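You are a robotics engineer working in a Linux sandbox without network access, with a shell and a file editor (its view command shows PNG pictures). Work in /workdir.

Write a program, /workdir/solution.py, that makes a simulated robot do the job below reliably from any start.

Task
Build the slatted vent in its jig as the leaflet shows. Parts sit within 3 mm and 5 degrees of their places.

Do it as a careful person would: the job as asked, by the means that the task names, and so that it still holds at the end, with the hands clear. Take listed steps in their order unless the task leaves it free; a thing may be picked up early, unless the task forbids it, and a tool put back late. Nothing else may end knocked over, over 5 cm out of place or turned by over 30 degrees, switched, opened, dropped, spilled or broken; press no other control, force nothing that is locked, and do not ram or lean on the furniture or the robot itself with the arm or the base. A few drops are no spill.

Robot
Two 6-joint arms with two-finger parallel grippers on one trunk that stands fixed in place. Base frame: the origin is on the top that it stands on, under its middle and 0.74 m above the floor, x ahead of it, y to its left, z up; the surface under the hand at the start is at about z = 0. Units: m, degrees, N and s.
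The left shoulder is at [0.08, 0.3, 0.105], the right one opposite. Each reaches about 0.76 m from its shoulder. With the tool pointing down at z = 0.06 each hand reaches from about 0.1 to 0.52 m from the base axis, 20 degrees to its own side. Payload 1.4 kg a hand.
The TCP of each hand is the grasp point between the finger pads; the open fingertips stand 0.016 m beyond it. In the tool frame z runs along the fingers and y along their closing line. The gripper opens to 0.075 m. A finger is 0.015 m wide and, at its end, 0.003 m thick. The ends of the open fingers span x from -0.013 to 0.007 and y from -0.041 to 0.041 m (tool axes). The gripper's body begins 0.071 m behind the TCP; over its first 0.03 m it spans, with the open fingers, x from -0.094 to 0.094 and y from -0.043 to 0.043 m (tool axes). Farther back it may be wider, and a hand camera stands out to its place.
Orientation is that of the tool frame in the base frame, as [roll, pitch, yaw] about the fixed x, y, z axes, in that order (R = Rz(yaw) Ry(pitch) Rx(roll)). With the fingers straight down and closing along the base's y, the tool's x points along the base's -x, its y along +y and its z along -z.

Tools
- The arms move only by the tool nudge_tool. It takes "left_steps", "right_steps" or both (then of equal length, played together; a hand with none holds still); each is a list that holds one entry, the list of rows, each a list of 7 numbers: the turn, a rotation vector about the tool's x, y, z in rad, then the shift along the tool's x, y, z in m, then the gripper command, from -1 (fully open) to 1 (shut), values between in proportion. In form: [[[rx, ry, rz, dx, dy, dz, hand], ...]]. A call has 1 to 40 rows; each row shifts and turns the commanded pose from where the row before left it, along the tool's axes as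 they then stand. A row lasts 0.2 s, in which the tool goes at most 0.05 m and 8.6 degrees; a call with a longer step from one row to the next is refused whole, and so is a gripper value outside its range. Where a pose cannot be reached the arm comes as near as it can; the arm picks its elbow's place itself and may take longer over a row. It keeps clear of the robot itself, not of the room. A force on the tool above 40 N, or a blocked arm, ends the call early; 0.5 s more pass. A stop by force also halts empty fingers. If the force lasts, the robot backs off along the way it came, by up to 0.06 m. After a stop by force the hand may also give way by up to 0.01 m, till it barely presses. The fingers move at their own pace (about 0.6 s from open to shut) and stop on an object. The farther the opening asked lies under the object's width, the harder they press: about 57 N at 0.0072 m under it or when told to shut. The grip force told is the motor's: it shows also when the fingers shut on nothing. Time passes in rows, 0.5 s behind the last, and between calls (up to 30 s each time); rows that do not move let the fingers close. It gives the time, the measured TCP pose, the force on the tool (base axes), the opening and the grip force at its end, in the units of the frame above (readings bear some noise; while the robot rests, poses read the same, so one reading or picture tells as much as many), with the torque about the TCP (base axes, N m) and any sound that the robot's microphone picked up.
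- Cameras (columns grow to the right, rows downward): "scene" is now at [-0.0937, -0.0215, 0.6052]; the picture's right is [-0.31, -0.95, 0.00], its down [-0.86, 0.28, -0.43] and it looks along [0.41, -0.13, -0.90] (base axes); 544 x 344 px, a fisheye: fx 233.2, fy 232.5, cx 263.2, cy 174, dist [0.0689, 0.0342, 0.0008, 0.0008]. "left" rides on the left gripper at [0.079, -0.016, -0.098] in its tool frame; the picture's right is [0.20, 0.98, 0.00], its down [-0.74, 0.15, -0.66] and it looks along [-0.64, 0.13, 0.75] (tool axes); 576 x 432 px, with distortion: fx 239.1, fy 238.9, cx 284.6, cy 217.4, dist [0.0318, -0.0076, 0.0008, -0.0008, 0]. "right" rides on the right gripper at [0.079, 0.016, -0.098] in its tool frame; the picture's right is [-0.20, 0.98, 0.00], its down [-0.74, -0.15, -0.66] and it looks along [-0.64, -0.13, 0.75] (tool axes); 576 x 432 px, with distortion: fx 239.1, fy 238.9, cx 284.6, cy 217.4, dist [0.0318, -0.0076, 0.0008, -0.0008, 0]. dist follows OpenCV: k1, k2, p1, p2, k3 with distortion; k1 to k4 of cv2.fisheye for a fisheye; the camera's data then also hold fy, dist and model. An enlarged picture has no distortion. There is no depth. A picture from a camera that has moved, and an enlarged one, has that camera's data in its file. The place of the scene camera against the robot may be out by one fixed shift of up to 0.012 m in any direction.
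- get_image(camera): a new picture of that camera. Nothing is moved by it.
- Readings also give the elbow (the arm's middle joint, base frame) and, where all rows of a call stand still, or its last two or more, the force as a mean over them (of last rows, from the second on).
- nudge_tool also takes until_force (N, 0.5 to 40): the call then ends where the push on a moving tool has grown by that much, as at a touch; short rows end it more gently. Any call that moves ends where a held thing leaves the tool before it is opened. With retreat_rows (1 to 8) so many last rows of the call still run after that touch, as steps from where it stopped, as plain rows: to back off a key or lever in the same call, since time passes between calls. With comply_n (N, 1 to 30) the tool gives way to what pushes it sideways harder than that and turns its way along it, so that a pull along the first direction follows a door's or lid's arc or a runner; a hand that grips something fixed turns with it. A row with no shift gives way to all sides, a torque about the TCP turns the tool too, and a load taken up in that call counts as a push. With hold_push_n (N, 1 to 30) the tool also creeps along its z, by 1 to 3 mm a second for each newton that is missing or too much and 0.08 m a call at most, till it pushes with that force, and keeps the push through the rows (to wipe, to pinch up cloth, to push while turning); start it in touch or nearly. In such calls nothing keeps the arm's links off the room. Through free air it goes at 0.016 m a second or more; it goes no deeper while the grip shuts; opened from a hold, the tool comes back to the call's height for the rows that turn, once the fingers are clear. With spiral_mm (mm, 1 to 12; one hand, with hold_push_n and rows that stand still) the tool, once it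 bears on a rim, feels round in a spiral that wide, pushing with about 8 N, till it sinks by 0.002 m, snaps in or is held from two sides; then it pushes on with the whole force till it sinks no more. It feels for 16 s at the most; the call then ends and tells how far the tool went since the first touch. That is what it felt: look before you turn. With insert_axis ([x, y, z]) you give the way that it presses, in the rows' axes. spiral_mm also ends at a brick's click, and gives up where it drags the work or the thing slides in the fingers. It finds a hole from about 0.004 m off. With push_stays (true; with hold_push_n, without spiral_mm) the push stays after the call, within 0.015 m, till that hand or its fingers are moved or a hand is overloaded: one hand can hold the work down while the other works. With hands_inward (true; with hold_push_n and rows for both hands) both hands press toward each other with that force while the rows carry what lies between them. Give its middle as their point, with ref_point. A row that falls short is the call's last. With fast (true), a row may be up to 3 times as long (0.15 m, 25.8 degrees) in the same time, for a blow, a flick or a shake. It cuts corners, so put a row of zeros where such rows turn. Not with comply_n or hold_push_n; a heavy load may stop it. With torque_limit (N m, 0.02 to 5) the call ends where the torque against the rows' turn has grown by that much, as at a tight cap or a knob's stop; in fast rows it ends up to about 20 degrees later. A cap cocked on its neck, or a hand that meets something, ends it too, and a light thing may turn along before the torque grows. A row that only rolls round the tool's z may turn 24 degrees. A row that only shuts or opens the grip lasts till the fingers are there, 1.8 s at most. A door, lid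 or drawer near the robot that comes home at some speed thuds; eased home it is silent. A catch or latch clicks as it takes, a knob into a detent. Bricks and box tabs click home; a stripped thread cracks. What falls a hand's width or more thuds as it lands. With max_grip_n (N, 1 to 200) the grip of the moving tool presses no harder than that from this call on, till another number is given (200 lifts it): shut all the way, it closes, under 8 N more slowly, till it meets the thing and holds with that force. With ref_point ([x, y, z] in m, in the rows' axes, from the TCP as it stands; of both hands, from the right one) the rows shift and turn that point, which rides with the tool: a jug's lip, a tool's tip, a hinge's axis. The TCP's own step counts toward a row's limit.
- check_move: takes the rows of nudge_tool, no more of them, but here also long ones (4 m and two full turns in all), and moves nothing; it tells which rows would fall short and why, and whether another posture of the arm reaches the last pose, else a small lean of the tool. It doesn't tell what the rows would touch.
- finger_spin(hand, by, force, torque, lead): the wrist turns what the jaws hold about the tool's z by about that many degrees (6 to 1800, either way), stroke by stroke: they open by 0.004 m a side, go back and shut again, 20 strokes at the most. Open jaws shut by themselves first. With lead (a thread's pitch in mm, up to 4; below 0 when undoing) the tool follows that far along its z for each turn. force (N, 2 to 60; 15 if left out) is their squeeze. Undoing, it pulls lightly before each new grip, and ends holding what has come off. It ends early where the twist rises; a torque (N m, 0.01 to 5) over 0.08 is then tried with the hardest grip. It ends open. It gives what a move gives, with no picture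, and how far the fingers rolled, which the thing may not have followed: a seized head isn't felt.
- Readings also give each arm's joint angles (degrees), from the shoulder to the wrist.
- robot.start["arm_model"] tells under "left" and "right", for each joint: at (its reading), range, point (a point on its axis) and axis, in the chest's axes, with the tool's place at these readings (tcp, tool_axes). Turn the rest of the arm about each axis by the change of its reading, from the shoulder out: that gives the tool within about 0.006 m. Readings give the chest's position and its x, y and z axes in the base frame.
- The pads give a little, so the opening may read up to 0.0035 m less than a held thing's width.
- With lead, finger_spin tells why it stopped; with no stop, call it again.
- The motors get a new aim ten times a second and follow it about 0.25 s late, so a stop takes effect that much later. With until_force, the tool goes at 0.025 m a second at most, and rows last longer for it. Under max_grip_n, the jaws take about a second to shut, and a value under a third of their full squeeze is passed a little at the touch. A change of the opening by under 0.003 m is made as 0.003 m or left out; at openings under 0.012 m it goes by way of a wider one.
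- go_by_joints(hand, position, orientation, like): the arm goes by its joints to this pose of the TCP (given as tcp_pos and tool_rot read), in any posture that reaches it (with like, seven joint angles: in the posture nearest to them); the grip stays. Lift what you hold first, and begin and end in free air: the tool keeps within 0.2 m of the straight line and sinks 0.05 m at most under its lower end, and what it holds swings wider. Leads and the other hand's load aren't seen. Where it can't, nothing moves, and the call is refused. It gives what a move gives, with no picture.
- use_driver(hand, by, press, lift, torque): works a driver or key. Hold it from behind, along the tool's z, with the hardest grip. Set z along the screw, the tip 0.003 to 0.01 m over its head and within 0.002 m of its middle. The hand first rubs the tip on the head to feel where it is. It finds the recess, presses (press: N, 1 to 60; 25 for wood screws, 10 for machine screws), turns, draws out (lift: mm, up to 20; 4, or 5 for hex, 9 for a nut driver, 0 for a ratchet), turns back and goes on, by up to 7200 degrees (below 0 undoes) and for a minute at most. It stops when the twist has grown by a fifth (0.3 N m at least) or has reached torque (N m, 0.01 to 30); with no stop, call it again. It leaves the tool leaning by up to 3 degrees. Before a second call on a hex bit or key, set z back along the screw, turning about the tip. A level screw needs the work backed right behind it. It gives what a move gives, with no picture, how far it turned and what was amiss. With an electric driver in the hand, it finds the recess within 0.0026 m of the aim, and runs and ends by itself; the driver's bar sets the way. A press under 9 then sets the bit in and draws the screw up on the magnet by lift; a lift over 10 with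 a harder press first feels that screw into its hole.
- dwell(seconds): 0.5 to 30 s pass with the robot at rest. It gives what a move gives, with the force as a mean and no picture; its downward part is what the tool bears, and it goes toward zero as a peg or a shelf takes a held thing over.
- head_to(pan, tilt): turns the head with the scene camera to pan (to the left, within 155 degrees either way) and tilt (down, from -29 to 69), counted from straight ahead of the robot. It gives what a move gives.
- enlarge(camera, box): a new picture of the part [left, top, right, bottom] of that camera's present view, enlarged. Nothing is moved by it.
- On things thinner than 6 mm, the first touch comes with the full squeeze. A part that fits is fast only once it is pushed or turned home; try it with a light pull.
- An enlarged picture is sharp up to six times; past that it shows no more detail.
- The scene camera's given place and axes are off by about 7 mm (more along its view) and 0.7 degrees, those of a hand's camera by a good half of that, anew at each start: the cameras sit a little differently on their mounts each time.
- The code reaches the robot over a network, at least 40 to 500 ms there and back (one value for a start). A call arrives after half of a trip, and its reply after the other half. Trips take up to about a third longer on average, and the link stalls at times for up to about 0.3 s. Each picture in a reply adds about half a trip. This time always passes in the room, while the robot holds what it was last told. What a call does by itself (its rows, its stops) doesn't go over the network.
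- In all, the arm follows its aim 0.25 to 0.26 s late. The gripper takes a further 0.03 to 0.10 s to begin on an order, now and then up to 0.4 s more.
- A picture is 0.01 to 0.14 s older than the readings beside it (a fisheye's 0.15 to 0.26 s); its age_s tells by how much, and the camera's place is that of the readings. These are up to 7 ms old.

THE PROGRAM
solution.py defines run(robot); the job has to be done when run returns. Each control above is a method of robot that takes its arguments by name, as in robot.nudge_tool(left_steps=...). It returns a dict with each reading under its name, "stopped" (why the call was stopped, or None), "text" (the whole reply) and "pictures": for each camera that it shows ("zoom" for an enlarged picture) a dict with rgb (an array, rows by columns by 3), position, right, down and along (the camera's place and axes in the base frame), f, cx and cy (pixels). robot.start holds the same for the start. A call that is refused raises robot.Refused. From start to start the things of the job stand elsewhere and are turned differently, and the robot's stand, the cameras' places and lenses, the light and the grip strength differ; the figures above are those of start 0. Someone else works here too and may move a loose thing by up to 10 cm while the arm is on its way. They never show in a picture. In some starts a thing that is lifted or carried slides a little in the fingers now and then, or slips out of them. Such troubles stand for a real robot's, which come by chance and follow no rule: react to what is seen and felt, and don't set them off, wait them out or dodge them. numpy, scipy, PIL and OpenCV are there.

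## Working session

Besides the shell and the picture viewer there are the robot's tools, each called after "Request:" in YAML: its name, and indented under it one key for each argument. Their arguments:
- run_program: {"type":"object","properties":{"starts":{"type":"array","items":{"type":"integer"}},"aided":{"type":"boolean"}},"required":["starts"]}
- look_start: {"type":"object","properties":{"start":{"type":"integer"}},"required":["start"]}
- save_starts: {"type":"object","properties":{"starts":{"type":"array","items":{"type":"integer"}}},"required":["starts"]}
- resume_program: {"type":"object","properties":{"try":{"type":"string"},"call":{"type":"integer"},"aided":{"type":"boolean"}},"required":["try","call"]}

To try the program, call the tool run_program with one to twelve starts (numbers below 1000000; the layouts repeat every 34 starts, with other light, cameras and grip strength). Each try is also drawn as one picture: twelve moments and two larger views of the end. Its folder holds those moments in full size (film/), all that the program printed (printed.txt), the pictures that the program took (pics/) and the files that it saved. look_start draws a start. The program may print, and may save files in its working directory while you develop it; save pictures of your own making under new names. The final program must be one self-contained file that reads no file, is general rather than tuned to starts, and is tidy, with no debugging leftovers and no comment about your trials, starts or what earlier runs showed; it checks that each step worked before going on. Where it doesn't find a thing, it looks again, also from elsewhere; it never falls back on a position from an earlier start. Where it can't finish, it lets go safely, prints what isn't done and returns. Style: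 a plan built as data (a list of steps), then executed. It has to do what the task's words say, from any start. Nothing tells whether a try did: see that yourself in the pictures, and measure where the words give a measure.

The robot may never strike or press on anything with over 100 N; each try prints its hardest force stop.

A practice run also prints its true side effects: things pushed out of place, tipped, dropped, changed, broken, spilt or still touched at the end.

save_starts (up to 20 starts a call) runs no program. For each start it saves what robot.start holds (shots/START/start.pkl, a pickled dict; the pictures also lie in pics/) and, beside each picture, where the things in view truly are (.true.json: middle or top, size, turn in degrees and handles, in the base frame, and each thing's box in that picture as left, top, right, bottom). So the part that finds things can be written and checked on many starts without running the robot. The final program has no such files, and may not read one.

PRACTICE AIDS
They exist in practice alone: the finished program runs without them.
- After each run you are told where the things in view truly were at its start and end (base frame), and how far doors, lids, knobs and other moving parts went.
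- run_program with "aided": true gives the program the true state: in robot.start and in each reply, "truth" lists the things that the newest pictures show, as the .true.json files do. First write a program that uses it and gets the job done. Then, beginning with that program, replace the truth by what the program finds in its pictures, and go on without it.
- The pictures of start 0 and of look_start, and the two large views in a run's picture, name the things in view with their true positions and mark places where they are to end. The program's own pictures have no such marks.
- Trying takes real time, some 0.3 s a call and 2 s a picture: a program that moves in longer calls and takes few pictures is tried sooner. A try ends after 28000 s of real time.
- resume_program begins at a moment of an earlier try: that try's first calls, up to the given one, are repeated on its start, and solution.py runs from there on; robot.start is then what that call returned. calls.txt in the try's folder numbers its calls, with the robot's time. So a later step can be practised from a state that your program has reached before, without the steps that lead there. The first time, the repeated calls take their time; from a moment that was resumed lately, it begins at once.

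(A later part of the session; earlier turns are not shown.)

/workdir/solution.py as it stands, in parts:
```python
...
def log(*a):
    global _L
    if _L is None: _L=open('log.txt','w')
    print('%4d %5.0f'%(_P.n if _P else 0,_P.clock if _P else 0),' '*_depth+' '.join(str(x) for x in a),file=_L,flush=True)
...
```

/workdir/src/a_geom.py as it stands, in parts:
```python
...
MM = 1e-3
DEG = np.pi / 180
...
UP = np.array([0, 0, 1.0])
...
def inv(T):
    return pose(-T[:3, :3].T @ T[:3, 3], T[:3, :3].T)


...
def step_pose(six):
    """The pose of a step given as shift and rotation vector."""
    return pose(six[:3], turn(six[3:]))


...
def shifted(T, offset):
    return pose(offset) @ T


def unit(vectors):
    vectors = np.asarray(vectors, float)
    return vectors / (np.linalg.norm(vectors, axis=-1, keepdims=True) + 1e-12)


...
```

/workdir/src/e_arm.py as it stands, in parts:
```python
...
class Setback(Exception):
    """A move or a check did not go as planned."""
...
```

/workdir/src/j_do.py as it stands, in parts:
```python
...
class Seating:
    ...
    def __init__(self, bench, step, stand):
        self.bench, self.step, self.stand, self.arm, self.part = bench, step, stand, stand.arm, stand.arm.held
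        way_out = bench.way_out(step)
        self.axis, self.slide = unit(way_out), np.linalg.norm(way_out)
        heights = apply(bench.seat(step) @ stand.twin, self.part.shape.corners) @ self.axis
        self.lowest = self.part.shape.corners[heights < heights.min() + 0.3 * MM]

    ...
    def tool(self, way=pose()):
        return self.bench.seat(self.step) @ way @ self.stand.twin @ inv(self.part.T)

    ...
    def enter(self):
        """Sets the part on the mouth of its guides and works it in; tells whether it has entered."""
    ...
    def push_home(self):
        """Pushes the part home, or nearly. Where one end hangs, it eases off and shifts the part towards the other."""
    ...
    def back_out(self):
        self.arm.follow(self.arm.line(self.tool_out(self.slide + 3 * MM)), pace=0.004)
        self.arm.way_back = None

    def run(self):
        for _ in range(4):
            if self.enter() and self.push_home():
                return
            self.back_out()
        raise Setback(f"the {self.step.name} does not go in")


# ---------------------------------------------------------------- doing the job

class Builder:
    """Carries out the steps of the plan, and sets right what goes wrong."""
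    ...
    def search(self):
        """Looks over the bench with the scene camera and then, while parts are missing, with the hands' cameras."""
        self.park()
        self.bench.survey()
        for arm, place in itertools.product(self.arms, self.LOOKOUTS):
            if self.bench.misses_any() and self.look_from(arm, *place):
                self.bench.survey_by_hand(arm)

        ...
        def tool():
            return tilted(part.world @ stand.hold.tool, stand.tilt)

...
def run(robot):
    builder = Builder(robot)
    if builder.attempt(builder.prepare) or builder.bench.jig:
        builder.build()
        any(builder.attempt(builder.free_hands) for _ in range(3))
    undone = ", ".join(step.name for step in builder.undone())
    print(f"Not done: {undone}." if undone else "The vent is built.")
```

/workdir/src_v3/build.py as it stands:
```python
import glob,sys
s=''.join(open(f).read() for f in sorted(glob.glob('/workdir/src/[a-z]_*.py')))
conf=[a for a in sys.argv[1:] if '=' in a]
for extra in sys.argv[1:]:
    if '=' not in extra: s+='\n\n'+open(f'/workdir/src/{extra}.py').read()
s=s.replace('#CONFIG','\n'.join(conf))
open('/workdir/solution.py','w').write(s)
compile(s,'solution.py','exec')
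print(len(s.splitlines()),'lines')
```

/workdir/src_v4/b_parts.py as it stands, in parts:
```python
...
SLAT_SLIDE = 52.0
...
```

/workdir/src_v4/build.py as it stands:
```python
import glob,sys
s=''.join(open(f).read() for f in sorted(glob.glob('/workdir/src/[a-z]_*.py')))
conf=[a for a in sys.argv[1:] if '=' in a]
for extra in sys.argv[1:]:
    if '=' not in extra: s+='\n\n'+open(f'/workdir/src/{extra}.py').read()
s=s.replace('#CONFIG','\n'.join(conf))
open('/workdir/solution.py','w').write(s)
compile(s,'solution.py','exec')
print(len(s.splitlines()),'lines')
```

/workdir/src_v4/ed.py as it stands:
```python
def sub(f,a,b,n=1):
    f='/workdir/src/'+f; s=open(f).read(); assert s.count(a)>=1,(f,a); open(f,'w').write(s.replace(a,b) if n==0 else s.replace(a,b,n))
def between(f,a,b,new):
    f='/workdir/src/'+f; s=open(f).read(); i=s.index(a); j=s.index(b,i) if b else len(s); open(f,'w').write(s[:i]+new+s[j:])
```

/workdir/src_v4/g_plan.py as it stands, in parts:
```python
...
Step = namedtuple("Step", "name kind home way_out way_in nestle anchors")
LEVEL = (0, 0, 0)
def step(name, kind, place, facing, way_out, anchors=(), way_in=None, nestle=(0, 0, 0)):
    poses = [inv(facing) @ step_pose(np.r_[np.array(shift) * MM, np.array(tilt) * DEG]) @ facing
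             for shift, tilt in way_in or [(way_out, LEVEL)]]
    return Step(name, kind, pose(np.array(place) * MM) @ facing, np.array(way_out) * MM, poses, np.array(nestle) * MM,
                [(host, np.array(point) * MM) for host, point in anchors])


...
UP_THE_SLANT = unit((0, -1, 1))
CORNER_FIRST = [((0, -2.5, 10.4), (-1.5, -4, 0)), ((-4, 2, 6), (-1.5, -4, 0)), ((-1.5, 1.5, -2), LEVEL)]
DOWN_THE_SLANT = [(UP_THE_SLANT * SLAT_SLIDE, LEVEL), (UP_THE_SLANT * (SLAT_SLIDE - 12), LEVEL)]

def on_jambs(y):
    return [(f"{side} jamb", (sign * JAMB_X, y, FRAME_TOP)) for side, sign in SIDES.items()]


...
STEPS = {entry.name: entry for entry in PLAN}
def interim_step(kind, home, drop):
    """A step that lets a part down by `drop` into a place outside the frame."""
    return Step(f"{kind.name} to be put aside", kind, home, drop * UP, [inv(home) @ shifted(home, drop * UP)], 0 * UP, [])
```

```bash
cd /workdir && cat > /tmp/jb2.py <<'E'
import glob,re,sys
for f in sorted(glob.glob('/workdir/runs/%s/log.txt'%sys.argv[1])):
    for l in open(f):
        if ' ENTER' in l: row=[]; pre=None; low=None
        m=re.search(r' seat \[(.*?)\]',l)
        if m and 'row' in dir():
            s='(%.1f %.1f %.1f|%.1f %.1f %.1f)'%tuple(float(x) for x in m.group(1).replace('|',' ').split())
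            if low is None: pre=s
            else: row.append(s)
        if ' lower ' in l and 'low' in dir() and low is None: low=re.search(r'short (\S+)',l).group(1)
        if ' RESULT ' in l and l.split()[-3] in sys.argv[2] and (len(row)>1 or len(sys.argv)>3): print(f.split('/')[3][-2:],l.split()[-3],pre,low,*row[:2],l.split()[-2])
E
python3 /tmp/jb2.py '023*' BC
```

```text
35 B (1.1 -4.4 18.2|-2.9 -5.1 -0.1) 1.9 (-0.5 0.2 2.9|0.7 -0.4 -0.0) (-0.2 0.1 2.3|0.6 -0.1 0.1) True
37 C (0.1 -3.4 17.5|-2.4 -7.3 0.1) 1.7 (-0.0 0.5 2.2|-0.7 -1.2 -0.0) (-0.0 0.5 2.1|-0.6 -1.0 0.0) True
38 B (0.2 -4.5 18.9|-2.5 -4.2 0.0) 0.8 (-0.4 -2.3 4.1|-1.4 -1.0 -0.1) (-0.1 0.5 3.1|-0.5 -1.1 0.1) True
38 C (-0.2 -3.3 16.4|-2.0 -7.1 0.2) 1.3 (-0.1 -0.5 4.2|-0.4 -0.4 -0.1) (-0.0 0.2 1.5|-0.1 -0.2 -0.1) True
38 B (0.3 -3.7 20.9|-2.4 -4.7 -0.1) 0.7 (-0.2 -1.0 3.3|-1.1 -0.6 -0.1) (-0.2 0.5 2.3|-0.7 -0.7 -0.1) True
39 B (-0.8 -3.6 14.6|-2.0 -4.2 -0.1) 0.9 (-0.2 0.4 2.9|-0.5 -0.8 0.1) (-0.2 0.4 2.7|-0.4 -1.0 0.3) True
39 C (-0.1 -3.3 16.2|-2.5 -7.9 0.0) 2.8 (-0.2 0.5 2.8|-0.6 -1.0 0.1) (-0.3 0.4 2.7|-0.5 -0.9 0.1) True
39 B (0.6 -3.6 16.3|-2.4 -4.1 -0.0) 3.3 (-1.5 0.8 6.8|0.1 -0.8 0.0) (-1.4 0.6 6.7|0.1 -0.8 -0.0) False
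40 B (1.2 -1.8 17.1|-0.6 -5.5 -0.1) 3.3 (-2.9 5.5 6.2|-0.0 -0.1 -0.3) (-0.4 2.8 6.3|0.1 0.1 -0.5) False
40 C (0.2 -1.5 16.4|-0.5 -7.9 -0.2) 3.0 (-2.5 4.3 6.3|0.1 -0.7 -0.1) (-0.3 -0.8 5.3|-0.3 -0.6 -0.1) True
40 B (-0.3 -1.7 17.0|-0.5 -5.2 0.1) 2.4 (-1.7 5.2 6.3|0.1 -0.5 -0.4) (-0.9 2.3 6.0|0.3 -0.1 0.2) False
40 C (0.0 -1.2 17.7|-0.5 -7.9 -0.1) 1.7 (-0.9 5.7 6.3|0.1 -0.8 -0.4) (1.6 1.8 6.1|0.2 -0.5 -0.1) False
40 B (1.3 -1.0 19.5|-0.1 -5.3 -0.2) 2.5 (-1.1 6.4 6.1|0.1 -0.9 -0.3) (1.2 2.2 5.8|0.1 -0.3 -0.2) False
40 C (0.5 -1.9 17.3|-0.5 -7.6 -0.1) 3.8 (-0.1 7.0 2.8|1.3 -0.8 0.1) (-0.1 6.2 2.7|1.2 -0.7 0.1) False
40 B (1.3 -0.9 18.5|-0.2 -5.5 -0.2) 2.6 (0.1 7.5 2.6|1.3 -0.9 -0.1) (-0.1 6.5 2.5|1.3 -0.7 0.1) False
40 C (0.5 -1.9 17.6|-0.6 -7.3 -0.1) 3.2 (-0.7 7.3 6.4|0.1 -0.9 -0.3) (2.0 3.6 6.2|0.0 -0.9 -0.2) False
41 B (-0.5 -2.4 18.9|-2.5 -4.4 -0.0) 1.2 (-0.4 0.5 3.6|-1.0 -1.1 0.0) (-0.1 0.4 3.4|-0.8 -1.4 0.2) False
41 C (1.1 -3.2 19.4|-2.8 -7.3 0.0) 4.0 (-0.4 0.3 2.2|-0.6 -1.2 -0.0) (-0.5 0.3 2.0|-0.5 -1.2 0.1) True
41 B (1.1 -3.0 18.2|-2.5 -3.9 0.0) 3.0 (-0.2 0.5 2.9|-0.9 -0.6 -0.1) (0.0 0.4 2.7|-0.8 -0.9 0.1) False
41 C (-0.0 -3.5 17.5|-2.6 -7.4 0.1) 4.0 (-0.4 -0.2 1.9|-0.8 -0.9 -0.1) (-0.2 0.3 0.9|-0.3 -1.0 0.1) True
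42 B (0.8 -3.8 16.6|-2.7 -4.5 0.1) 2.3 (0.4 0.9 5.4|0.8 -1.2 -0.2) (0.3 0.7 5.4|0.7 -1.1 -0.1) False
43 B (1.6 -4.4 18.2|-2.8 -4.3 0.1) 3.0 (-1.6 0.4 6.8|0.2 -0.7 -0.4) (-1.5 0.5 6.7|0.0 -0.4 -0.3) True
44 C (-1.5 0.0 6.0|0.1 -3.4 -0.1) 1.0 (-1.3 0.5 6.3|0.0 -0.6 -0.3) (-1.1 0.9 6.2|-0.0 -0.5 -0.4) False
```

```bash
cd /workdir && grep -n "way_in" src/[a-j]_*.py src/sim0.py src/debug.py | cut -c1-170
```

```text
src/g_plan.py:8:#   way_in   shifts and tilts from home: where the part is set on, and how it is then worked in
src/g_plan.py:11:Step = namedtuple("Step", "name kind home way_out way_in nestle anchors")
src/g_plan.py:15:def step(name, kind, place, facing, way_out, anchors=(), way_in=None, nestle=(0, 0, 0)):
src/g_plan.py:17:             for shift, tilt in way_in or [(way_out, LEVEL)]]
src/g_plan.py:40:    [step(kind.name, kind, (sign * JAMB_X, 0, 35), ALONG, (0, 0, JIG_TOP - GROOVE_FLOOR), way_in=CORNER_FIRST)
src/g_plan.py:45:            way_in=DOWN_THE_SLANT) for k, mouth in enumerate(SLAT_MOUTHS)]
src/i_grip.py:177:            entry = home @ step.way_in[0] @ twin @ hold.tool
src/i_grip.py:274:            entry = self.bench.seat(step) @ step.way_in[0] @ give.twin @ hold.tool
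src/j_do.py:29:        return self.tool(self.step.way_in[0])
src/j_do.py:53:        if len(self.step.way_in) > 1:
src/j_do.py:54:            arm.follow([arm.joints_for(self.tool(way)) for way in self.step.way_in[1:]], pace=0.002)
```

```bash
cd /workdir && python3 - <<'E'
exec(open('/workdir/src/ed.py').read())
sub('g_plan.py','#   way_in   shifts and tilts from home: where the part is set on, and how it is then worked in','#   ways_in  to be tried in turn: shifts and tilts from home at which the part is set on and then worked in')
sub('g_plan.py','way_out way_in nestle','way_out ways_in nestle')
between('g_plan.py','def step(name','    return Step(name','''def step(name, kind, place, facing, way_out, anchors=(), ways_in=None, nestle=(0, 0, 0)):
    poses = [[inv(facing) @ step_pose(np.r_[np.array(shift) * MM, np.array(tilt) * DEG]) @ facing for shift, tilt in way]
             for way in ways_in or [[(way_out, LEVEL)]]]
''')
between('g_plan.py','CORNER_FIRST = ','\n\ndef on_jambs','''STEEP, GENTLE = (-1.5, -7, 0), (-1.5, -4, 0)
CORNER_FIRST = [[((-0.8, -2.5, 10.7), STEEP), ((-7, -2, 7), STEEP), ((-6, 2.5, 5.5), STEEP), ((-2.5, 1.5, -2), LEVEL)],
                [((0, -2.5, 10.4), GENTLE), ((-4, 2, 6), GENTLE), ((-1.5, 1.5, -2), LEVEL)]]
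DOWN_THE_SLANT = [[(UP_THE_SLANT * SLAT_SLIDE, LEVEL), (UP_THE_SLANT * (SLAT_SLIDE - 12), LEVEL)]]
''')
sub('g_plan.py','way_in=CORNER_FIRST','ways_in=CORNER_FIRST')
sub('g_plan.py','way_in=DOWN_THE_SLANT','ways_in=DOWN_THE_SLANT')
sub('g_plan.py','[inv(home) @ shifted(home, drop * UP)]','[[inv(home) @ shifted(home, drop * UP)]]')
sub('i_grip.py','entry = home @ step.way_in[0] @','entry = home @ step.ways_in[0][0] @')
sub('i_grip.py','@ step.way_in[0] @ give.twin','@ step.ways_in[0][0] @ give.twin')
sub('j_do.py','self.tool(self.step.way_in[0])','self.tool(self.way_in[0])')
sub('j_do.py','if len(self.step.way_in) > 1:','if len(self.way_in) > 1:')
sub('j_do.py','for way in self.step.way_in[1:]]','for way in self.way_in[1:]]')
sub('j_do.py','''        self.axis, self.slide = unit(way_out), np.linalg.norm(way_out)
''','''        self.axis, self.slide, self.way_in = unit(way_out), np.linalg.norm(way_out), step.ways_in[0]
''')
sub('j_do.py','''        for _ in range(4):
            if self.enter() and''','''        for way_in in itertools.islice(itertools.cycle(self.step.ways_in), 4):
            self.way_in = way_in
            if self.enter() and''')
E
source /tmp/g.sh; W=150 g 022_start43 420 470 "follow\| go "; echo; W=150 g 022_start41 428 470 "follow\| go "
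```

```text
421 r held 0.11/4 [0.8 0.0 -1.0|-0.00 0.02 -0.00] est-true [0.6 0.1 -0.6] y-90.0 t1
421 INSERT [373. 146. 55.] right cost 2.0 z [0.64 0. -0.77] tip [0. 0. 12.] tilt 0 open 18 short 0
423 r held 0.12/4 [0.8 -0.0 -1.1| 0.00 0.01 0.00] seat [-1.6 1.0 55.6|-0.32 0.17 0.10] est-true [0.9 0.2 -0.4] y-105.0 t0
423 ENTER
427 r held 0.68/48 [0.9 -0.0 -0.8| 0.01 0.00 0.00] seat [0.4 2.5 32.2| 1.01 -0.76 0.00] est-true [0.7 0.7 0.2] y-106.0 t2
430 r held 0.63/49 [0.9 -0.0 -0.7|-0.00 -0.05 0.00] seat [1.4 0.1 30.2| 0.78 -0.52 -0.01] est-true [0.6 0.3 0.2] y-106.0 t1
433 r held 0.54/53 [1.1 -0.0 -1.0| 0.02 -0.09 0.01] seat [-0.3 -1.6 28.4| 0.43 -0.07 -0.10] est-true [0.8 0.6 0.4] y-106.0 t1
436 r held 0.58/51 [1.1 0.0 -1.0| 0.03 -0.15 0.01] seat [-0.8 0.4 29.2| 0.62 -0.47 0.05] est-true [0.3 0.6 0.2] y-105.0 t1
439 r held 0.55/49 [1.0 -0.0 -0.8| 0.01 -0.06 0.01] seat [0.5 0.9 30.1| 0.79 -0.58 0.02] est-true [0.6 0.1 0.1] y-106.0 t1
442 r held 0.57/51 [1.1 -0.1 -0.9|-0.01 -0.18 0.00] seat [0.9 0.7 29.8| 0.86 -0.58 0.05] est-true [-0. 0.8 -0.2] y-106.0 t1
443 lower 14.7 mm, short 2.7 F[-2. -3. 1.]
445 SLID [-0.9 0.0 3.0| 0.01 1.44 -0.00]
445 r held 0.48/37 [0.2 0.1 2.1| 0.04 1.31 0.02] seat [-0.5 -0.2 20.9|-0.97 1.39 0.07] est-true [-0.3 0. 2.9] y-106.0 t0
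446 wiggle 0.7 F[-1. -3. 1.]
447 lower 2.0 mm, short 2.0 F[-2. -2. 2.]
449 r held 0.44/16 [0.4 0.2 2.2| 0.13 1.22 0.03] seat [-0.4 -0.1 19.4|-1.13 1.14 -0.40] est-true [-0.1 0.9 3.4] y-106.0 t0
449 PUSH_HOME
452 r held 0.48/5 [0.3 0.0 2.2| 0.01 1.26 0.00] seat [-0.5 -0.5 3.0| 0.07 0.06 -0.18] est-true [-0.1 0.1 3. ] y-106.0 t2
455 r held 0.46/5 [0.2 0.0 2.2| 0.00 1.26 0.00] seat [0.7 0.3 2.9| 0.39 -0.55 -0.42] est-true [0.3 -0.2 2.9] y-106.0 t1
460 r held 0.48/5 [0.2 -0.0 2.2|-0.00 1.26 -0.00] seat [0.6 0.4 2.9| 0.66 -0.72 -0.33] est-true [0.2 -0.1 2.9] y-106.0 t1
462 wiggle 0.7 F[-1. -1. 2.]
464 r held 0.47/5 [0.2 -0.0 2.2|-0.00 1.26 -0.00] seat [0.5 0.3 2.9| 0.51 -0.77 0.02] est-true [0. -0. 2.9] y-106.0 t1
469 r held 0.47/5 [0.2 -0.0 2.2|-0.00 1.26 -0.00] seat [0.7 0.4 2.9| 0.64 -0.76 -0.26] est-true [0.2 1. 2.9] y-106.0 t2

428 opening 0.0 -> 6.5 F[-5. -3. -0.]
429 r held 0.23/14 [0.1 0.0 2.2| 0.00 -0.62 0.00] est-true [0.3 -0.1 -1. ] y-89.0 t1
431 r held 0.63/11 [0.9 0.0 2.9| 0.02 -0.84 0.00] est-true [1.1 -0.3 -0. ] y-89.0 t2
431 INSERT [246. 137. 55.] right cost 1.5 z [0.34 0. -0.94] tip [0. 0. 10.] tilt 0 open 18 short 0
433 r held 0.75/35 [2.0 0.1 3.6| 0.11 -1.15 0.02] seat [0.6 0.8 56.6| 0.93 -1.13 -0.04] est-true [0.3 1.6 0.6] y-8.0 t7
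433 ENTER
437 SLID [-0.1 -0.1 -1.4|-0.11 -3.93 -0.01]
437 r held 0.56/57 [1.9 -0.0 2.4|-0.03 -5.25 -0.01] seat [1.6 3.0 31.0| 5.42 -2.03 0.04] est-true [0.1 1.1 -0. ] y-8.0 t8
440 r held 0.62/57 [1.9 0.0 2.6| 0.03 -5.47 0.00] seat [-0.5 0.9 34.5| 5.05 -2.06 -0.11] est-true [0.2 1. -0.5] y-8.0 t7
443 r held 0.63/57 [1.8 0.1 2.8| 0.03 -5.37 0.00] seat [-1.2 0.9 34.6| 4.91 -2.12 0.05] est-true [-0.5 1.1 0.6] y-8.0 t7
446 r held 0.54/57 [1.8 0.0 2.6| 0.02 -5.36 -0.00] seat [0.4 -1.3 33.3| 4.52 -1.97 -0.20] est-true [-0. 0.9 0.3] y-8.0 t7
449 r held 0.56/58 [1.8 0.1 2.5| 0.02 -5.37 -0.00] seat [-2.6 -1.2 33.0| 4.32 -1.90 0.07] est-true [0. 1.1 0. ] y-8.0 t7
452 r held 0.58/58 [1.8 0.0 2.4| 0.00 -5.25 -0.00] seat [0.8 0.1 33.1| 4.65 -2.15 -0.03] est-true [0.4 1.4 0.1] y-8.0 t7
453 lower 18.1 mm, short -0.8 F[-1. -1. 1.]
455 r held 0.50/24 [1.6 0.0 2.3| 0.05 -5.01 0.01] seat [0.1 -0.7 13.7| 2.22 -1.10 -0.03] est-true [-0.2 0.4 -0.3] y-8.0 t5
455 PUSH_HOME
458 SLID [-1.6 -0.0 -0.0|-0.05 4.39 -0.01]
458 r held 0.50/10 [0.7 0.1 2.1| 0.02 -0.68 0.00] seat [0.0 -0.9 5.3|-3.73 0.72 -0.02] est-true [-0.3 0.2 -0.7] y-8.0 t3
461 r held 0.49/11 [0.5 0.0 2.3| 0.02 -0.62 0.00] seat [-0.1 -0.7 4.8|-0.41 -0.44 -0.04] est-true [-0.3 0.4 -0.2] y-7.0 t4
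466 r held 0.51/11 [0.4 -0.0 2.4| 0.01 -0.59 -0.00] seat [-0.1 -0.6 4.7| 0.34 -0.28 -0.12] est-true [-0.1 0.6 -0.3] y-7.0 t4
468 wiggle 0.7 F[-2. -4. 0.]
470 r held 0.51/11 [0.2 0.0 2.4| 0.03 -0.58 0.00] seat [-0.2 -0.5 4.1| 0.26 -0.16 -0.17] est-true [-0.3 0.6 -0.9] y-7.0 t4
```

```bash
cd /workdir && python3 - <<'E'
exec(open('/workdir/src/ed.py').read())
between('j_do.py','''    def run(self):
        for way_in''','''

# ---------------------------------------------------------------- doing the job''','''    def run(self):
        """Tries up to four times. A part that is only being put aside may then stay where it has come down."""
        for tries_left, self.way_in in zip((3, 2, 1, 0), itertools.cycle(self.step.ways_in)):
            if (self.enter() and self.push_home()) or not (tries_left or self.step.name in STEPS):
                return
            self.back_out()
        raise Setback(f"the {self.step.name} does not go in")
''')
sub('j_do.py','''        for tries_left, self.way_in in zip((3, 2, 1, 0), itertools.cycle(self.step.ways_in)):
''','''        for tries_left, way_in in zip((3, 2, 1, 0), itertools.cycle(self.step.ways_in)):
            self.way_in = way_in
''')
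E
python3 src/build.py debug && python3 src/sim0.py 0 5 | cut -c1-200
```

```text
2560 lines
0 0 4s l(312,0,60|0.3)>l0.0 l0.5 l0.0 r2.7 r0.0 r0.0 r0.0 r0.0 r0.0 r3.7:s30 r1.4 r2.0 r0.0 r0.0 l1.3 l1.6 r2.5 r0.9
5 0 2s l0.4 l0.5 l0.3 l2.2 r0.4 r0.0 r0.0 r0.0 r0.0 r3.7:s30 r1.4 r2.0 r0.0 r0.0 l1.3 l1.6 r2.5 r0.9
```

Request:
run_program:
  starts: [46,47,48,49,50,51,52,53,35,68,70,71]
  aided: true

```text
start 46: the program ran to its end; ended at 1372 s after 885 calls; force stops 0; side effects: none; picture: runs/024_start46/film.png
truly, at the start (base frame, m): near jamb middle [0.284, 0.094, 0.023], turned 1.0 degrees; end board middle [0.465, -0.004, 0.023], turned -4.0 degrees; long facing middle [0.365, 0.223, 0.006], turned 1.0 degrees; short facing middle [0.3, -0.646, 0.006], turned -140.0 degrees; far jamb middle [0.245, 0.16, 0.023], turned 5.0 degrees; end board middle [0.521, -0.057, 0.023], turned -1.0 degrees; long facing middle [0.288, 0.319, 0.006], turned 10.0 degrees; short facing middle [0.47, -0.481, 0.006], turned 36.0 degrees; cedar slat middle [0.288, -0.317, 0.028], turned -90.0 degrees; cedar slat middle [0.288, -0.355, 0.028], turned -90.0 degrees; cedar slat middle [0.288, -0.393, 0.028], turned -90.0 degrees; cedar slat middle [0.288, -0.431, 0.028], turned -90.0 degrees; cedar slat middle [0.288, -0.469, 0.028], turned -90.0 degrees; cedar slat middle [0.288, -0.507, 0.028], turned -90.0 degrees; dowel middle [0.465, -0.135, 0.022], turned -90.0 degrees; dowel middle [0.465, -0.173, 0.022], turned -90.0 degrees
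truly, at the end (base frame, m): near jamb middle [0.243, -0.1, 0.035], turned -90.0 degrees; end board middle [0.312, 0.022, 0.035], turned -90.0 degrees; long facing middle [0.243, -0.101, 0.064], turned -90.0 degrees; short facing middle [0.311, -0.238, 0.064], turned -90.0 degrees; far jamb middle [0.381, -0.1, 0.035], turned -90.0 degrees; end board middle [0.312, -0.222, 0.035], turned 90.0 degrees; long facing middle [0.381, -0.101, 0.064], turned -90.0 degrees; short facing middle [0.312, 0.036, 0.064], turned 90.0 degrees; cedar slat middle [0.312, -0.016, 0.038], turned -90.0 degrees; cedar slat middle [0.312, -0.05, 0.038], turned -90.0 degrees; cedar slat middle [0.312, -0.084, 0.038], turned -90.0 degrees; cedar slat middle [0.312, -0.118, 0.038], turned -90.0 degrees; cedar slat middle [0.312, -0.152, 0.038], turned -90.0 degrees; cedar slat middle [0.312, -0.186, 0.038], turned -90.0 degrees; dowel middle [0.243, 0.036, 0.055], turned -79.0 degrees; dowel middle [0.381, 0.036, 0.055], turned -46.0 degrees
The vent is built.

start 47: the program ran to its end; ended at 1194 s after 761 calls; force stops 0; side effects: none; picture: runs/024_start47/film.png
truly, at the start (base frame, m): near jamb middle [0.281, 0.217, 0.023], turned 2.0 degrees; end board middle [0.435, 0.11, 0.023], turned -1.0 degrees; long facing middle [0.386, 0.32, 0.006], turned -2.0 degrees; short facing middle [0.289, -0.508, 0.006], turned -110.0 degrees; far jamb middle [0.359, 0.265, 0.023], turned -2.0 degrees; end board middle [0.484, 0.127, 0.023], turned 15.0 degrees; long facing middle [0.345, 0.386, 0.006], turned -1.0 degrees; short facing middle [0.491, -0.303, 0.006], turned -87.0 degrees; cedar slat middle [0.288, -0.217, 0.028], turned -90.0 degrees; cedar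 slat middle [0.288, -0.255, 0.028], turned -90.0 degrees; cedar slat middle [0.288, -0.293, 0.028], turned -90.0 degrees; cedar slat middle [0.288, -0.331, 0.028], turned -90.0 degrees; cedar slat middle [0.288, -0.369, 0.028], turned -90.0 degrees; cedar slat middle [0.288, -0.407, 0.028], turned -90.0 degrees; dowel middle [0.465, -0.035, 0.022], turned -90.0 degrees; dowel middle [0.465, -0.073, 0.022], turned -90.0 degrees
truly, at the end (base frame, m): near jamb middle [0.243, 0.0, 0.035], turned -90.0 degrees; end board middle [0.312, 0.122, 0.035], turned 90.0 degrees; long facing middle [0.382, -0.001, 0.064], turned -90.0 degrees; short facing middle [0.311, 0.137, 0.064], turned 90.0 degrees; far jamb middle [0.381, 0.0, 0.035], turned -90.0 degrees; end board middle [0.312, -0.122, 0.035], turned 90.0 degrees; long facing middle [0.243, 0.0, 0.064], turned -90.0 degrees; short facing middle [0.313, -0.138, 0.064], turned -90.0 degrees; cedar slat middle [0.311, 0.084, 0.038], turned -90.0 degrees; cedar slat middle [0.311, 0.05, 0.038], turned -90.0 degrees; cedar slat middle [0.311, 0.016, 0.038], turned -90.0 degrees; cedar slat middle [0.311, -0.018, 0.038], turned -90.0 degrees; cedar slat middle [0.311, -0.052, 0.038], turned -90.0 degrees; cedar slat middle [0.312, -0.086, 0.038], turned -90.0 degrees; dowel middle [0.242, 0.136, 0.055], turned -11.0 degrees; dowel middle [0.381, 0.136, 0.055], turned -101.0 degrees
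Setback: the short facing is not where it was.
The vent is built.

start 48: the program ran to its end; ended at 1480 s after 851 calls; force stops 0; side effects: none; picture: runs/024_start48/film.png
truly, at the start (base frame, m): near jamb middle [0.345, 0.197, 0.023], turned -1.0 degrees; end board middle [0.443, 0.077, 0.023], turned 176.0 degrees; long facing middle [0.407, 0.33, 0.006], turned 1.0 degrees; short facing middle [0.426, -0.276, 0.006], turned -1.0 degrees; far jamb middle [0.329, 0.273, 0.023], turned 1.0 degrees; end board middle [0.493, 0.1, 0.023], turned -4.0 degrees; long facing middle [0.32, 0.458, 0.006], turned 151.0 degrees; short facing middle [0.537, -0.403, 0.006], turned -12.0 degrees; cedar slat middle [0.288, -0.217, 0.028], turned -90.0 degrees; cedar slat middle [0.288, -0.255, 0.028], turned -90.0 degrees; cedar slat middle [0.288, -0.293, 0.028], turned -90.0 degrees; cedar slat middle [0.288, -0.331, 0.028], turned -90.0 degrees; cedar slat middle [0.288, -0.369, 0.028], turned -90.0 degrees; cedar slat middle [0.288, -0.407, 0.028], turned -90.0 degrees; dowel middle [0.465, -0.073, 0.022], turned -90.0 degrees; dowel middle [0.465, -0.111, 0.022], turned -90.0 degrees
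truly, at the end (base frame, m): near jamb middle [0.243, 0.0, 0.035], turned -90.0 degrees; end board middle [0.312, -0.122, 0.035], turned -90.0 degrees; long facing middle [0.381, 0.0, 0.064], turned -90.0 degrees; short facing middle [0.312, 0.137, 0.064], turned -90.0 degrees; far jamb middle [0.381, 0.0, 0.035], turned -90.0 degrees; end board middle [0.312, 0.122, 0.035], turned -90.0 degrees; long facing middle [0.242, 0.0, 0.064], turned 90.0 degrees; short facing middle [0.311, -0.138, 0.064], turned 90.0 degrees; cedar slat middle [0.312, 0.084, 0.038], turned -90.0 degrees; cedar slat middle [0.312, 0.05, 0.038], turned -90.0 degrees; cedar slat middle [0.312, 0.016, 0.038], turned -90.0 degrees; cedar slat middle [0.312, -0.018, 0.038], turned -90.0 degrees; cedar slat middle [0.312, -0.052, 0.038], turned -90.0 degrees; cedar slat middle [0.312, -0.086, 0.038], turned -90.0 degrees; dowel middle [0.243, 0.136, 0.055], turned -34.0 degrees; dowel middle [0.381, 0.136, 0.055], turned -101.0 degrees
Setback: the left short facing does not go in.
The vent is built.

start 49: the program ran to its end; ended at 1237 s after 753 calls; force stops 0; side effects: none; picture: runs/024_start49/film.png
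truly, at the start (base frame, m): near jamb middle [0.32, 0.216, 0.023], turned 3.0 degrees; end board middle [0.447, 0.111, 0.023], turned 4.0 degrees; long facing middle [0.273, 0.365, 0.006], turned -3.0 degrees; short facing middle [0.416, -0.341, 0.006], turned -5.0 degrees; far jamb middle [0.365, 0.26, 0.023], turned 0.0 degrees; end board middle [0.487, 0.088, 0.023], turned -7.0 degrees; long facing middle [0.424, 0.476, 0.006], turned 178.0 degrees; short facing middle [0.492, -0.34, 0.006], turned -2.0 degrees; cedar slat middle [0.288, -0.217, 0.028], turned -90.0 degrees; cedar slat middle [0.288, -0.255, 0.028], turned -90.0 degrees; cedar slat middle [0.288, -0.293, 0.028], turned -90.0 degrees; cedar slat middle [0.288, -0.331, 0.028], turned -90.0 degrees; cedar slat middle [0.288, -0.369, 0.028], turned -90.0 degrees; cedar slat middle [0.288, -0.407, 0.028], turned -90.0 degrees; dowel middle [0.465, -0.073, 0.022], turned -90.0 degrees; dowel middle [0.465, -0.111, 0.022], turned -90.0 degrees
truly, at the end (base frame, m): near jamb middle [0.243, 0.0, 0.035], turned -90.0 degrees; end board middle [0.311, 0.122, 0.035], turned 90.0 degrees; long facing middle [0.381, 0.001, 0.064], turned -90.0 degrees; short facing middle [0.311, -0.137, 0.064], turned -90.0 degrees; far jamb middle [0.381, 0.0, 0.035], turned -90.0 degrees; end board middle [0.312, -0.122, 0.035], turned 90.0 degrees; long facing middle [0.242, 0.0, 0.064], turned 90.0 degrees; short facing middle [0.312, 0.137, 0.064], turned 90.0 degrees; cedar slat middle [0.311, 0.085, 0.038], turned -90.0 degrees; cedar slat middle [0.311, 0.051, 0.038], turned -90.0 degrees; cedar slat middle [0.311, 0.017, 0.038], turned -90.0 degrees; cedar slat middle [0.312, -0.017, 0.038], turned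 -90.0 degrees; cedar slat middle [0.311, -0.051, 0.038], turned -90.0 degrees; cedar slat middle [0.312, -0.085, 0.038], turned -90.0 degrees; dowel middle [0.381, 0.136, 0.055], turned -35.0 degrees; dowel middle [0.243, 0.137, 0.055], turned -11.0 degrees
The vent is built.

start 50: the program ran to its end; ended at 1683 s after 819 calls; force stops 0; side effects: none; picture: runs/024_start50/film.png
truly, at the start (base frame, m): near jamb middle [0.326, 0.278, 0.023], turned 19.0 degrees; end board middle [0.465, 0.135, 0.023], turned 4.0 degrees; long facing middle [0.479, 0.38, 0.006], turned 178.0 degrees; short facing middle [0.41, -0.378, 0.006], turned -172.0 degrees; far jamb middle [0.355, 0.533, 0.023], turned -173.0 degrees; end board middle [0.512, 0.121, 0.023], turned 1.0 degrees; long facing middle [0.351, 0.445, 0.006], turned 2.0 degrees; short facing middle [0.511, -0.272, 0.006], turned -14.0 degrees; cedar slat middle [0.288, -0.167, 0.028], turned -90.0 degrees; cedar slat middle [0.288, -0.205, 0.028], turned -90.0 degrees; cedar slat middle [0.288, -0.243, 0.028], turned -90.0 degrees; cedar slat middle [0.288, -0.281, 0.028], turned -90.0 degrees; cedar slat middle [0.288, -0.319, 0.028], turned -90.0 degrees; cedar slat middle [0.288, -0.357, 0.028], turned -90.0 degrees; dowel middle [0.465, -0.061, 0.022], turned -90.0 degrees; dowel middle [0.465, -0.099, 0.022], turned -90.0 degrees
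truly, at the end (base frame, m): near jamb middle [0.243, 0.05, 0.035], turned -90.0 degrees; end board middle [0.312, 0.172, 0.035], turned -90.0 degrees; long facing middle [0.382, 0.05, 0.064], turned 90.0 degrees; short facing middle [0.312, 0.187, 0.064], turned 90.0 degrees; far jamb middle [0.381, 0.05, 0.035], turned -90.0 degrees; end board middle [0.312, -0.072, 0.035], turned 90.0 degrees; long facing middle [0.243, 0.049, 0.064], turned -90.0 degrees; short facing middle [0.313, -0.088, 0.064], turned 90.0 degrees; cedar slat middle [0.312, 0.135, 0.038], turned -90.0 degrees; cedar slat middle [0.312, 0.101, 0.038], turned -90.0 degrees; cedar slat middle [0.312, 0.067, 0.038], turned -90.0 degrees; cedar slat middle [0.312, 0.033, 0.038], turned -90.0 degrees; cedar slat middle [0.312, -0.001, 0.038], turned -90.0 degrees; cedar slat middle [0.312, -0.035, 0.038], turned -90.0 degrees; dowel middle [0.381, 0.186, 0.055], turned -56.0 degrees; dowel middle [0.381, -0.087, 0.055], turned -117.0 degrees
The vent is built.

start 51: the program ran to its end; ended at 1372 s after 865 calls; force stops 0; side effects: none; picture: runs/024_start51/film.png
truly, at the start (base frame, m): near jamb middle [0.386, 0.208, 0.023], turned 0.0 degrees; end board middle [0.451, 0.106, 0.023], turned 2.0 degrees; long facing middle [0.352, 0.32, 0.006], turned 0.0 degrees; short facing middle [0.451, -0.335, 0.006], turned 8.0 degrees; far jamb middle [0.361, 0.261, 0.023], turned -2.0 degrees; end board middle [0.538, 0.032, 0.023], turned 1.0 degrees; long facing middle [0.249, 0.489, 0.006], turned 135.0 degrees; short facing middle [0.564, -0.362, 0.006], turned -179.0 degrees; cedar slat middle [0.288, -0.217, 0.028], turned -90.0 degrees; cedar slat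 middle [0.288, -0.255, 0.028], turned -90.0 degrees; cedar slat middle [0.288, -0.293, 0.028], turned -90.0 degrees; cedar slat middle [0.288, -0.331, 0.028], turned -90.0 degrees; cedar slat middle [0.288, -0.369, 0.028], turned -90.0 degrees; cedar slat middle [0.288, -0.407, 0.028], turned -90.0 degrees; dowel middle [0.465, -0.073, 0.022], turned -90.0 degrees; dowel middle [0.465, -0.111, 0.022], turned -90.0 degrees
truly, at the end (base frame, m): near jamb middle [0.243, 0.0, 0.035], turned -90.0 degrees; end board middle [0.311, 0.122, 0.035], turned 90.0 degrees; long facing middle [0.242, -0.001, 0.064], turned -90.0 degrees; short facing middle [0.312, 0.137, 0.064], turned 90.0 degrees; far jamb middle [0.381, 0.0, 0.035], turned -90.0 degrees; end board middle [0.312, -0.122, 0.035], turned 90.0 degrees; long facing middle [0.381, 0.0, 0.064], turned 90.0 degrees; short facing middle [0.311, -0.138, 0.064], turned 90.0 degrees; cedar slat middle [0.311, 0.085, 0.038], turned -90.0 degrees; cedar slat middle [0.312, 0.051, 0.038], turned -90.0 degrees; cedar slat middle [0.311, 0.017, 0.038], turned -90.0 degrees; cedar slat middle [0.311, -0.017, 0.038], turned -90.0 degrees; cedar slat middle [0.311, -0.051, 0.038], turned -90.0 degrees; cedar slat middle [0.311, -0.085, 0.038], turned -90.0 degrees; dowel middle [0.381, 0.137, 0.055], turned -34.0 degrees; dowel middle [0.38, -0.137, 0.055], turned -101.0 degrees
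The vent is built.

start 52: the program ran to its end; ended at 1345 s after 812 calls; force stops 0; side effects: none; picture: runs/024_start52/film.png
truly, at the start (base frame, m): near jamb middle [0.348, 0.177, 0.023], turned 7.0 degrees; end board middle [0.462, 0.025, 0.023], turned -13.0 degrees; long facing middle [0.326, 0.453, 0.006], turned -24.0 degrees; short facing middle [0.417, -0.387, 0.006], turned -11.0 degrees; far jamb middle [0.329, 0.245, 0.023], turned 4.0 degrees; end board middle [0.514, 0.016, 0.023], turned -178.0 degrees; long facing middle [0.3, 0.318, 0.006], turned 1.0 degrees; short facing middle [0.565, -0.35, 0.006], turned 8.0 degrees; cedar slat middle [0.288, -0.267, 0.028], turned -90.0 degrees; cedar slat middle [0.288, -0.305, 0.028], turned -90.0 degrees; cedar slat middle [0.288, -0.343, 0.028], turned -90.0 degrees; cedar slat middle [0.288, -0.381, 0.028], turned -90.0 degrees; cedar slat middle [0.288, -0.419, 0.028], turned -90.0 degrees; cedar slat middle [0.288, -0.457, 0.028], turned -90.0 degrees; dowel middle [0.465, -0.085, 0.022], turned -90.0 degrees; dowel middle [0.465, -0.123, 0.022], turned -90.0 degrees
truly, at the end (base frame, m): near jamb middle [0.243, -0.05, 0.035], turned -90.0 degrees; end board middle [0.312, 0.072, 0.035], turned -90.0 degrees; long facing middle [0.243, -0.05, 0.064], turned -90.0 degrees; short facing middle [0.313, 0.087, 0.064], turned -90.0 degrees; far jamb middle [0.381, -0.05, 0.035], turned -90.0 degrees; end board middle [0.312, -0.172, 0.035], turned 90.0 degrees; long facing middle [0.381, -0.051, 0.064], turned -90.0 degrees; short facing middle [0.311, -0.188, 0.064], turned -90.0 degrees; cedar slat middle [0.312, 0.034, 0.038], turned -90.0 degrees;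 cedar slat middle [0.312, 0.0, 0.038], turned -90.0 degrees; cedar slat middle [0.312, -0.034, 0.038], turned -90.0 degrees; cedar slat middle [0.312, -0.068, 0.038], turned -90.0 degrees; cedar slat middle [0.311, -0.102, 0.038], turned -90.0 degrees; cedar slat middle [0.312, -0.136, 0.038], turned -90.0 degrees; dowel middle [0.381, 0.086, 0.055], turned -56.0 degrees; dowel middle [0.243, 0.086, 0.055], turned -34.0 degrees
The vent is built.

start 53: the program ran to its end; ended at 1304 s after 826 calls; force stops 0; side effects: none; picture: runs/024_start53/film.png
truly, at the start (base frame, m): near jamb middle [0.288, 0.138, 0.023], turned -3.0 degrees; end board middle [0.534, 0.019, 0.023], turned 179.0 degrees; long facing middle [0.403, 0.258, 0.006], turned 1.0 degrees; short facing middle [0.44, -0.394, 0.006], turned -17.0 degrees; far jamb middle [0.269, 0.202, 0.023], turned -3.0 degrees; end board middle [0.48, 0.001, 0.023], turned 19.0 degrees; long facing middle [0.487, 0.393, 0.006], turned -156.0 degrees; short facing middle [0.522, -0.302, 0.006], turned 180.0 degrees; cedar slat middle [0.288, -0.267, 0.028], turned -90.0 degrees; cedar slat middle [0.288, -0.305, 0.028], turned -90.0 degrees; cedar slat middle [0.288, -0.343, 0.028], turned -90.0 degrees; cedar slat middle [0.288, -0.381, 0.028], turned -90.0 degrees; cedar slat middle [0.288, -0.419, 0.028], turned -90.0 degrees; cedar slat middle [0.288, -0.457, 0.028], turned -90.0 degrees; dowel middle [0.465, -0.085, 0.022], turned -90.0 degrees; dowel middle [0.465, -0.123, 0.022], turned -90.0 degrees
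truly, at the end (base frame, m): near jamb middle [0.243, -0.05, 0.035], turned -90.0 degrees; end board middle [0.311, -0.172, 0.035], turned 90.0 degrees; long facing middle [0.38, -0.051, 0.064], turned -90.0 degrees; short facing middle [0.312, 0.086, 0.064], turned -90.0 degrees; far jamb middle [0.381, -0.05, 0.035], turned -90.0 degrees; end board middle [0.312, 0.072, 0.035], turned 90.0 degrees; long facing middle [0.242, -0.051, 0.064], turned 90.0 degrees; short facing middle [0.311, -0.188, 0.064], turned 90.0 degrees; cedar slat middle [0.312, 0.035, 0.038], turned -90.0 degrees; cedar slat middle [0.311, 0.001, 0.038], turned -90.0 degrees; cedar slat middle [0.311, -0.033, 0.038], turned -90.0 degrees; cedar slat middle [0.311, -0.067, 0.038], turned -90.0 degrees; cedar slat middle [0.311, -0.101, 0.038], turned -90.0 degrees; cedar slat middle [0.311, -0.135, 0.038], turned -90.0 degrees; dowel middle [0.381, 0.086, 0.055], turned -54.0 degrees; dowel middle [0.243, 0.086, 0.055], turned 79.0 degrees
The vent is built.

start 35: the program ran to its end; ended at 1524 s after 879 calls; force stops 0; side effects: none; picture: runs/024_start35/film.png
truly, at the start (base frame, m): near jamb middle [0.328, 0.212, 0.023], turned -3.0 degrees; end board middle [0.444, 0.111, 0.023], turned 162.0 degrees; long facing middle [0.355, 0.315, 0.006], turned 177.0 degrees; short facing middle [0.418, -0.492, 0.006], turned 159.0 degrees; far jamb middle [0.338, 0.264, 0.023], turned 0.0 degrees; end board middle [0.514, 0.005, 0.023], turned -177.0 degrees; long facing middle [0.245, 0.476, 0.006], turned 158.0 degrees; short facing middle [0.551, -0.35, 0.006], turned 162.0 degrees; cedar slat middle [0.288, -0.217, 0.028], turned -90.0 degrees;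 cedar slat middle [0.288, -0.255, 0.028], turned -90.0 degrees; cedar slat middle [0.288, -0.293, 0.028], turned -90.0 degrees; cedar slat middle [0.288, -0.331, 0.028], turned -90.0 degrees; cedar slat middle [0.288, -0.369, 0.028], turned -90.0 degrees; cedar slat middle [0.288, -0.407, 0.028], turned -90.0 degrees; dowel middle [0.465, -0.035, 0.022], turned -90.0 degrees; dowel middle [0.465, -0.073, 0.022], turned -90.0 degrees
truly, at the end (base frame, m): near jamb middle [0.243, 0.0, 0.035], turned -90.0 degrees; end board middle [0.312, 0.122, 0.035], turned 90.0 degrees; long facing middle [0.381, -0.001, 0.064], turned 90.0 degrees; short facing middle [0.313, 0.136, 0.064], turned -91.0 degrees; far jamb middle [0.381, 0.0, 0.035], turned -90.0 degrees; end board middle [0.312, -0.122, 0.035], turned -90.0 degrees; long facing middle [0.242, 0.0, 0.064], turned 90.0 degrees; short facing middle [0.311, -0.138, 0.064], turned 90.0 degrees; cedar slat middle [0.311, 0.084, 0.038], turned -90.0 degrees; cedar slat middle [0.311, 0.05, 0.038], turned -90.0 degrees; cedar slat middle [0.311, 0.016, 0.038], turned -90.0 degrees; cedar slat middle [0.312, -0.018, 0.038], turned -90.0 degrees; cedar slat middle [0.311, -0.052, 0.038], turned -90.0 degrees; cedar slat middle [0.312, -0.086, 0.038], turned -90.0 degrees; dowel middle [0.243, 0.136, 0.055], turned -11.0 degrees; dowel middle [0.381, 0.136, 0.055], turned -102.0 degrees
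Setback: the right arm was stopped (stopped in row 7 (right hand): the held thing left the tool; the commanded pose is now the measured one).
The vent is built.

start 68: the program ran to its end; ended at 1400 s after 733 calls; force stops 0; side effects: none; picture: runs/024_start68/film.png
truly, at the start (base frame, m): near jamb middle [0.288, 0.21, 0.023], turned 179.0 degrees; end board middle [0.436, 0.107, 0.023], turned -4.0 degrees; long facing middle [0.365, 0.322, 0.006], turned 0.0 degrees; short facing middle [0.428, -0.404, 0.006], turned -2.0 degrees; far jamb middle [0.324, 0.273, 0.023], turned -2.0 degrees; end board middle [0.526, 0.012, 0.023], turned -13.0 degrees; long facing middle [0.383, 0.402, 0.006], turned -3.0 degrees; short facing middle [0.525, -0.328, 0.006], turned -163.0 degrees; cedar slat middle [0.288, -0.217, 0.028], turned -90.0 degrees; cedar slat middle [0.288, -0.255, 0.028], turned -90.0 degrees; cedar slat middle [0.288, -0.293, 0.028], turned -90.0 degrees; cedar slat middle [0.288, -0.331, 0.028], turned -90.0 degrees; cedar slat middle [0.288, -0.369, 0.028], turned -90.0 degrees; cedar slat middle [0.288, -0.407, 0.028], turned -90.0 degrees; dowel middle [0.465, -0.073, 0.022], turned -90.0 degrees; dowel middle [0.465, -0.111, 0.022], turned -90.0 degrees
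truly, at the end (base frame, m): near jamb middle [0.243, 0.0, 0.035], turned -90.0 degrees; end board middle [0.312, 0.122, 0.035], turned 90.0 degrees; long facing middle [0.381, 0.0, 0.064], turned -90.0 degrees; short facing middle [0.311, -0.138, 0.064], turned 90.0 degrees; far jamb middle [0.381, 0.0, 0.035], turned -90.0 degrees; end board middle [0.313, -0.122, 0.035], turned -90.0 degrees; long facing middle [0.242, -0.001, 0.064], turned -90.0 degrees; short facing middle [0.311, 0.136, 0.064], turned -90.0 degrees; cedar slat middle [0.312, 0.084, 0.038], turned -90.0 degrees; cedar slat middle [0.312, 0.05, 0.038], turned -90.0 degrees; cedar slat middle [0.312, 0.016, 0.038], turned -90.0 degrees; cedar slat middle [0.312, -0.018, 0.038], turned -90.0 degrees; cedar slat middle [0.312, -0.052, 0.038], turned -90.0 degrees; cedar slat middle [0.312, -0.086, 0.038], turned -90.0 degrees; dowel middle [0.243, 0.136, 0.055], turned -44.0 degrees; dowel middle [0.381, 0.136, 0.055], turned -101.0 degrees
The vent is built.

start 70: the program ran to its end; ended at 1087 s after 667 calls; force stops 0; side effects: none; picture: runs/024_start70/film.png
truly, at the start (base frame, m): near jamb middle [0.271, 0.1, 0.023], turned 6.0 degrees; end board middle [0.509, -0.248, 0.023], turned 166.0 degrees; long facing middle [0.356, 0.204, 0.006], turned 0.0 degrees; short facing middle [0.461, -0.426, 0.006], turned 13.0 degrees; far jamb middle [0.365, 0.16, 0.023], turned 0.0 degrees; end board middle [0.473, -0.013, 0.023], turned 67.0 degrees; long facing middle [0.365, 0.364, 0.006], turned 36.0 degrees; short facing middle [0.341, -0.597, 0.006], turned -121.0 degrees; cedar slat middle [0.288, -0.317, 0.028], turned -90.0 degrees; cedar slat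 middle [0.288, -0.355, 0.028], turned -90.0 degrees; cedar slat middle [0.288, -0.393, 0.028], turned -90.0 degrees; cedar slat middle [0.288, -0.431, 0.028], turned -90.0 degrees; cedar slat middle [0.288, -0.469, 0.028], turned -90.0 degrees; cedar slat middle [0.288, -0.507, 0.028], turned -90.0 degrees; dowel middle [0.465, -0.135, 0.022], turned -90.0 degrees; dowel middle [0.465, -0.173, 0.022], turned -90.0 degrees
truly, at the end (base frame, m): near jamb middle [0.243, -0.1, 0.035], turned -90.0 degrees; end board middle [0.311, 0.022, 0.035], turned 90.0 degrees; long facing middle [0.242, -0.1, 0.064], turned -90.0 degrees; short facing middle [0.311, 0.036, 0.064], turned 90.0 degrees; far jamb middle [0.381, -0.1, 0.035], turned -90.0 degrees; end board middle [0.311, -0.222, 0.035], turned 90.0 degrees; long facing middle [0.381, -0.1, 0.064], turned -90.0 degrees; short facing middle [0.311, -0.238, 0.064], turned -90.0 degrees; cedar slat middle [0.311, -0.016, 0.038], turned -90.0 degrees; cedar slat middle [0.311, -0.05, 0.038], turned -90.0 degrees; cedar slat middle [0.311, -0.084, 0.038], turned -90.0 degrees; cedar slat middle [0.311, -0.118, 0.038], turned -90.0 degrees; cedar slat middle [0.311, -0.152, 0.038], turned -90.0 degrees; cedar slat middle [0.311, -0.186, 0.038], turned -90.0 degrees; dowel middle [0.242, 0.036, 0.055], turned -56.0 degrees; dowel middle [0.381, 0.036, 0.055], turned -34.0 degrees
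The vent is built.

start 71: the program ran to its end; ended at 1764 s after 837 calls; force stops 0; side effects: none; picture: runs/024_start71/film.png
truly, at the start (base frame, m): near jamb middle [0.388, 0.215, 0.023], turned -4.0 degrees; end board middle [0.427, 0.108, 0.023], turned -9.0 degrees; long facing middle [0.315, 0.335, 0.006], turned 3.0 degrees; short facing middle [0.429, -0.288, 0.006], turned -1.0 degrees; far jamb middle [0.408, 0.261, 0.023], turned 0.0 degrees; end board middle [0.499, 0.1, 0.023], turned -23.0 degrees; long facing middle [0.226, 0.43, 0.006], turned -180.0 degrees; short facing middle [0.499, -0.32, 0.006], turned 9.0 degrees; cedar slat middle [0.288, -0.217, 0.028], turned -90.0 degrees; cedar slat middle [0.288, -0.255, 0.028], turned -90.0 degrees; cedar slat middle [0.288, -0.293, 0.028], turned -90.0 degrees; cedar slat middle [0.288, -0.331, 0.028], turned -90.0 degrees; cedar slat middle [0.288, -0.369, 0.028], turned -90.0 degrees; cedar slat middle [0.288, -0.407, 0.028], turned -90.0 degrees; dowel middle [0.465, -0.073, 0.022], turned -90.0 degrees; dowel middle [0.465, -0.111, 0.022], turned -90.0 degrees
truly, at the end (base frame, m): near jamb middle [0.243, 0.0, 0.035], turned -90.0 degrees; end board middle [0.312, 0.122, 0.035], turned -90.0 degrees; long facing middle [0.381, 0.0, 0.064], turned -90.0 degrees; short facing middle [0.312, -0.137, 0.064], turned -90.0 degrees; far jamb middle [0.381, 0.0, 0.035], turned -90.0 degrees; end board middle [0.312, -0.122, 0.035], turned -90.0 degrees; long facing middle [0.242, 0.0, 0.064], turned 90.0 degrees; short facing middle [0.313, 0.138, 0.064], turned 90.0 degrees; cedar slat middle [0.311, 0.085, 0.038], turned -90.0 degrees; cedar slat middle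 [0.312, 0.051, 0.038], turned -90.0 degrees; cedar slat middle [0.312, 0.017, 0.038], turned -90.0 degrees; cedar slat middle [0.312, -0.017, 0.038], turned -90.0 degrees; cedar slat middle [0.311, -0.051, 0.038], turned -90.0 degrees; cedar slat middle [0.312, -0.085, 0.038], turned -90.0 degrees; dowel middle [0.381, 0.137, 0.055], turned -45.0 degrees; dowel middle [0.243, 0.137, 0.055], turned -34.0 degrees
Setback: a part has been moved.
Setback: the left arm was stopped (stopped in row 9 (left hand): the held thing left the tool; the commanded pose is now the measured one).
The vent is built.
```

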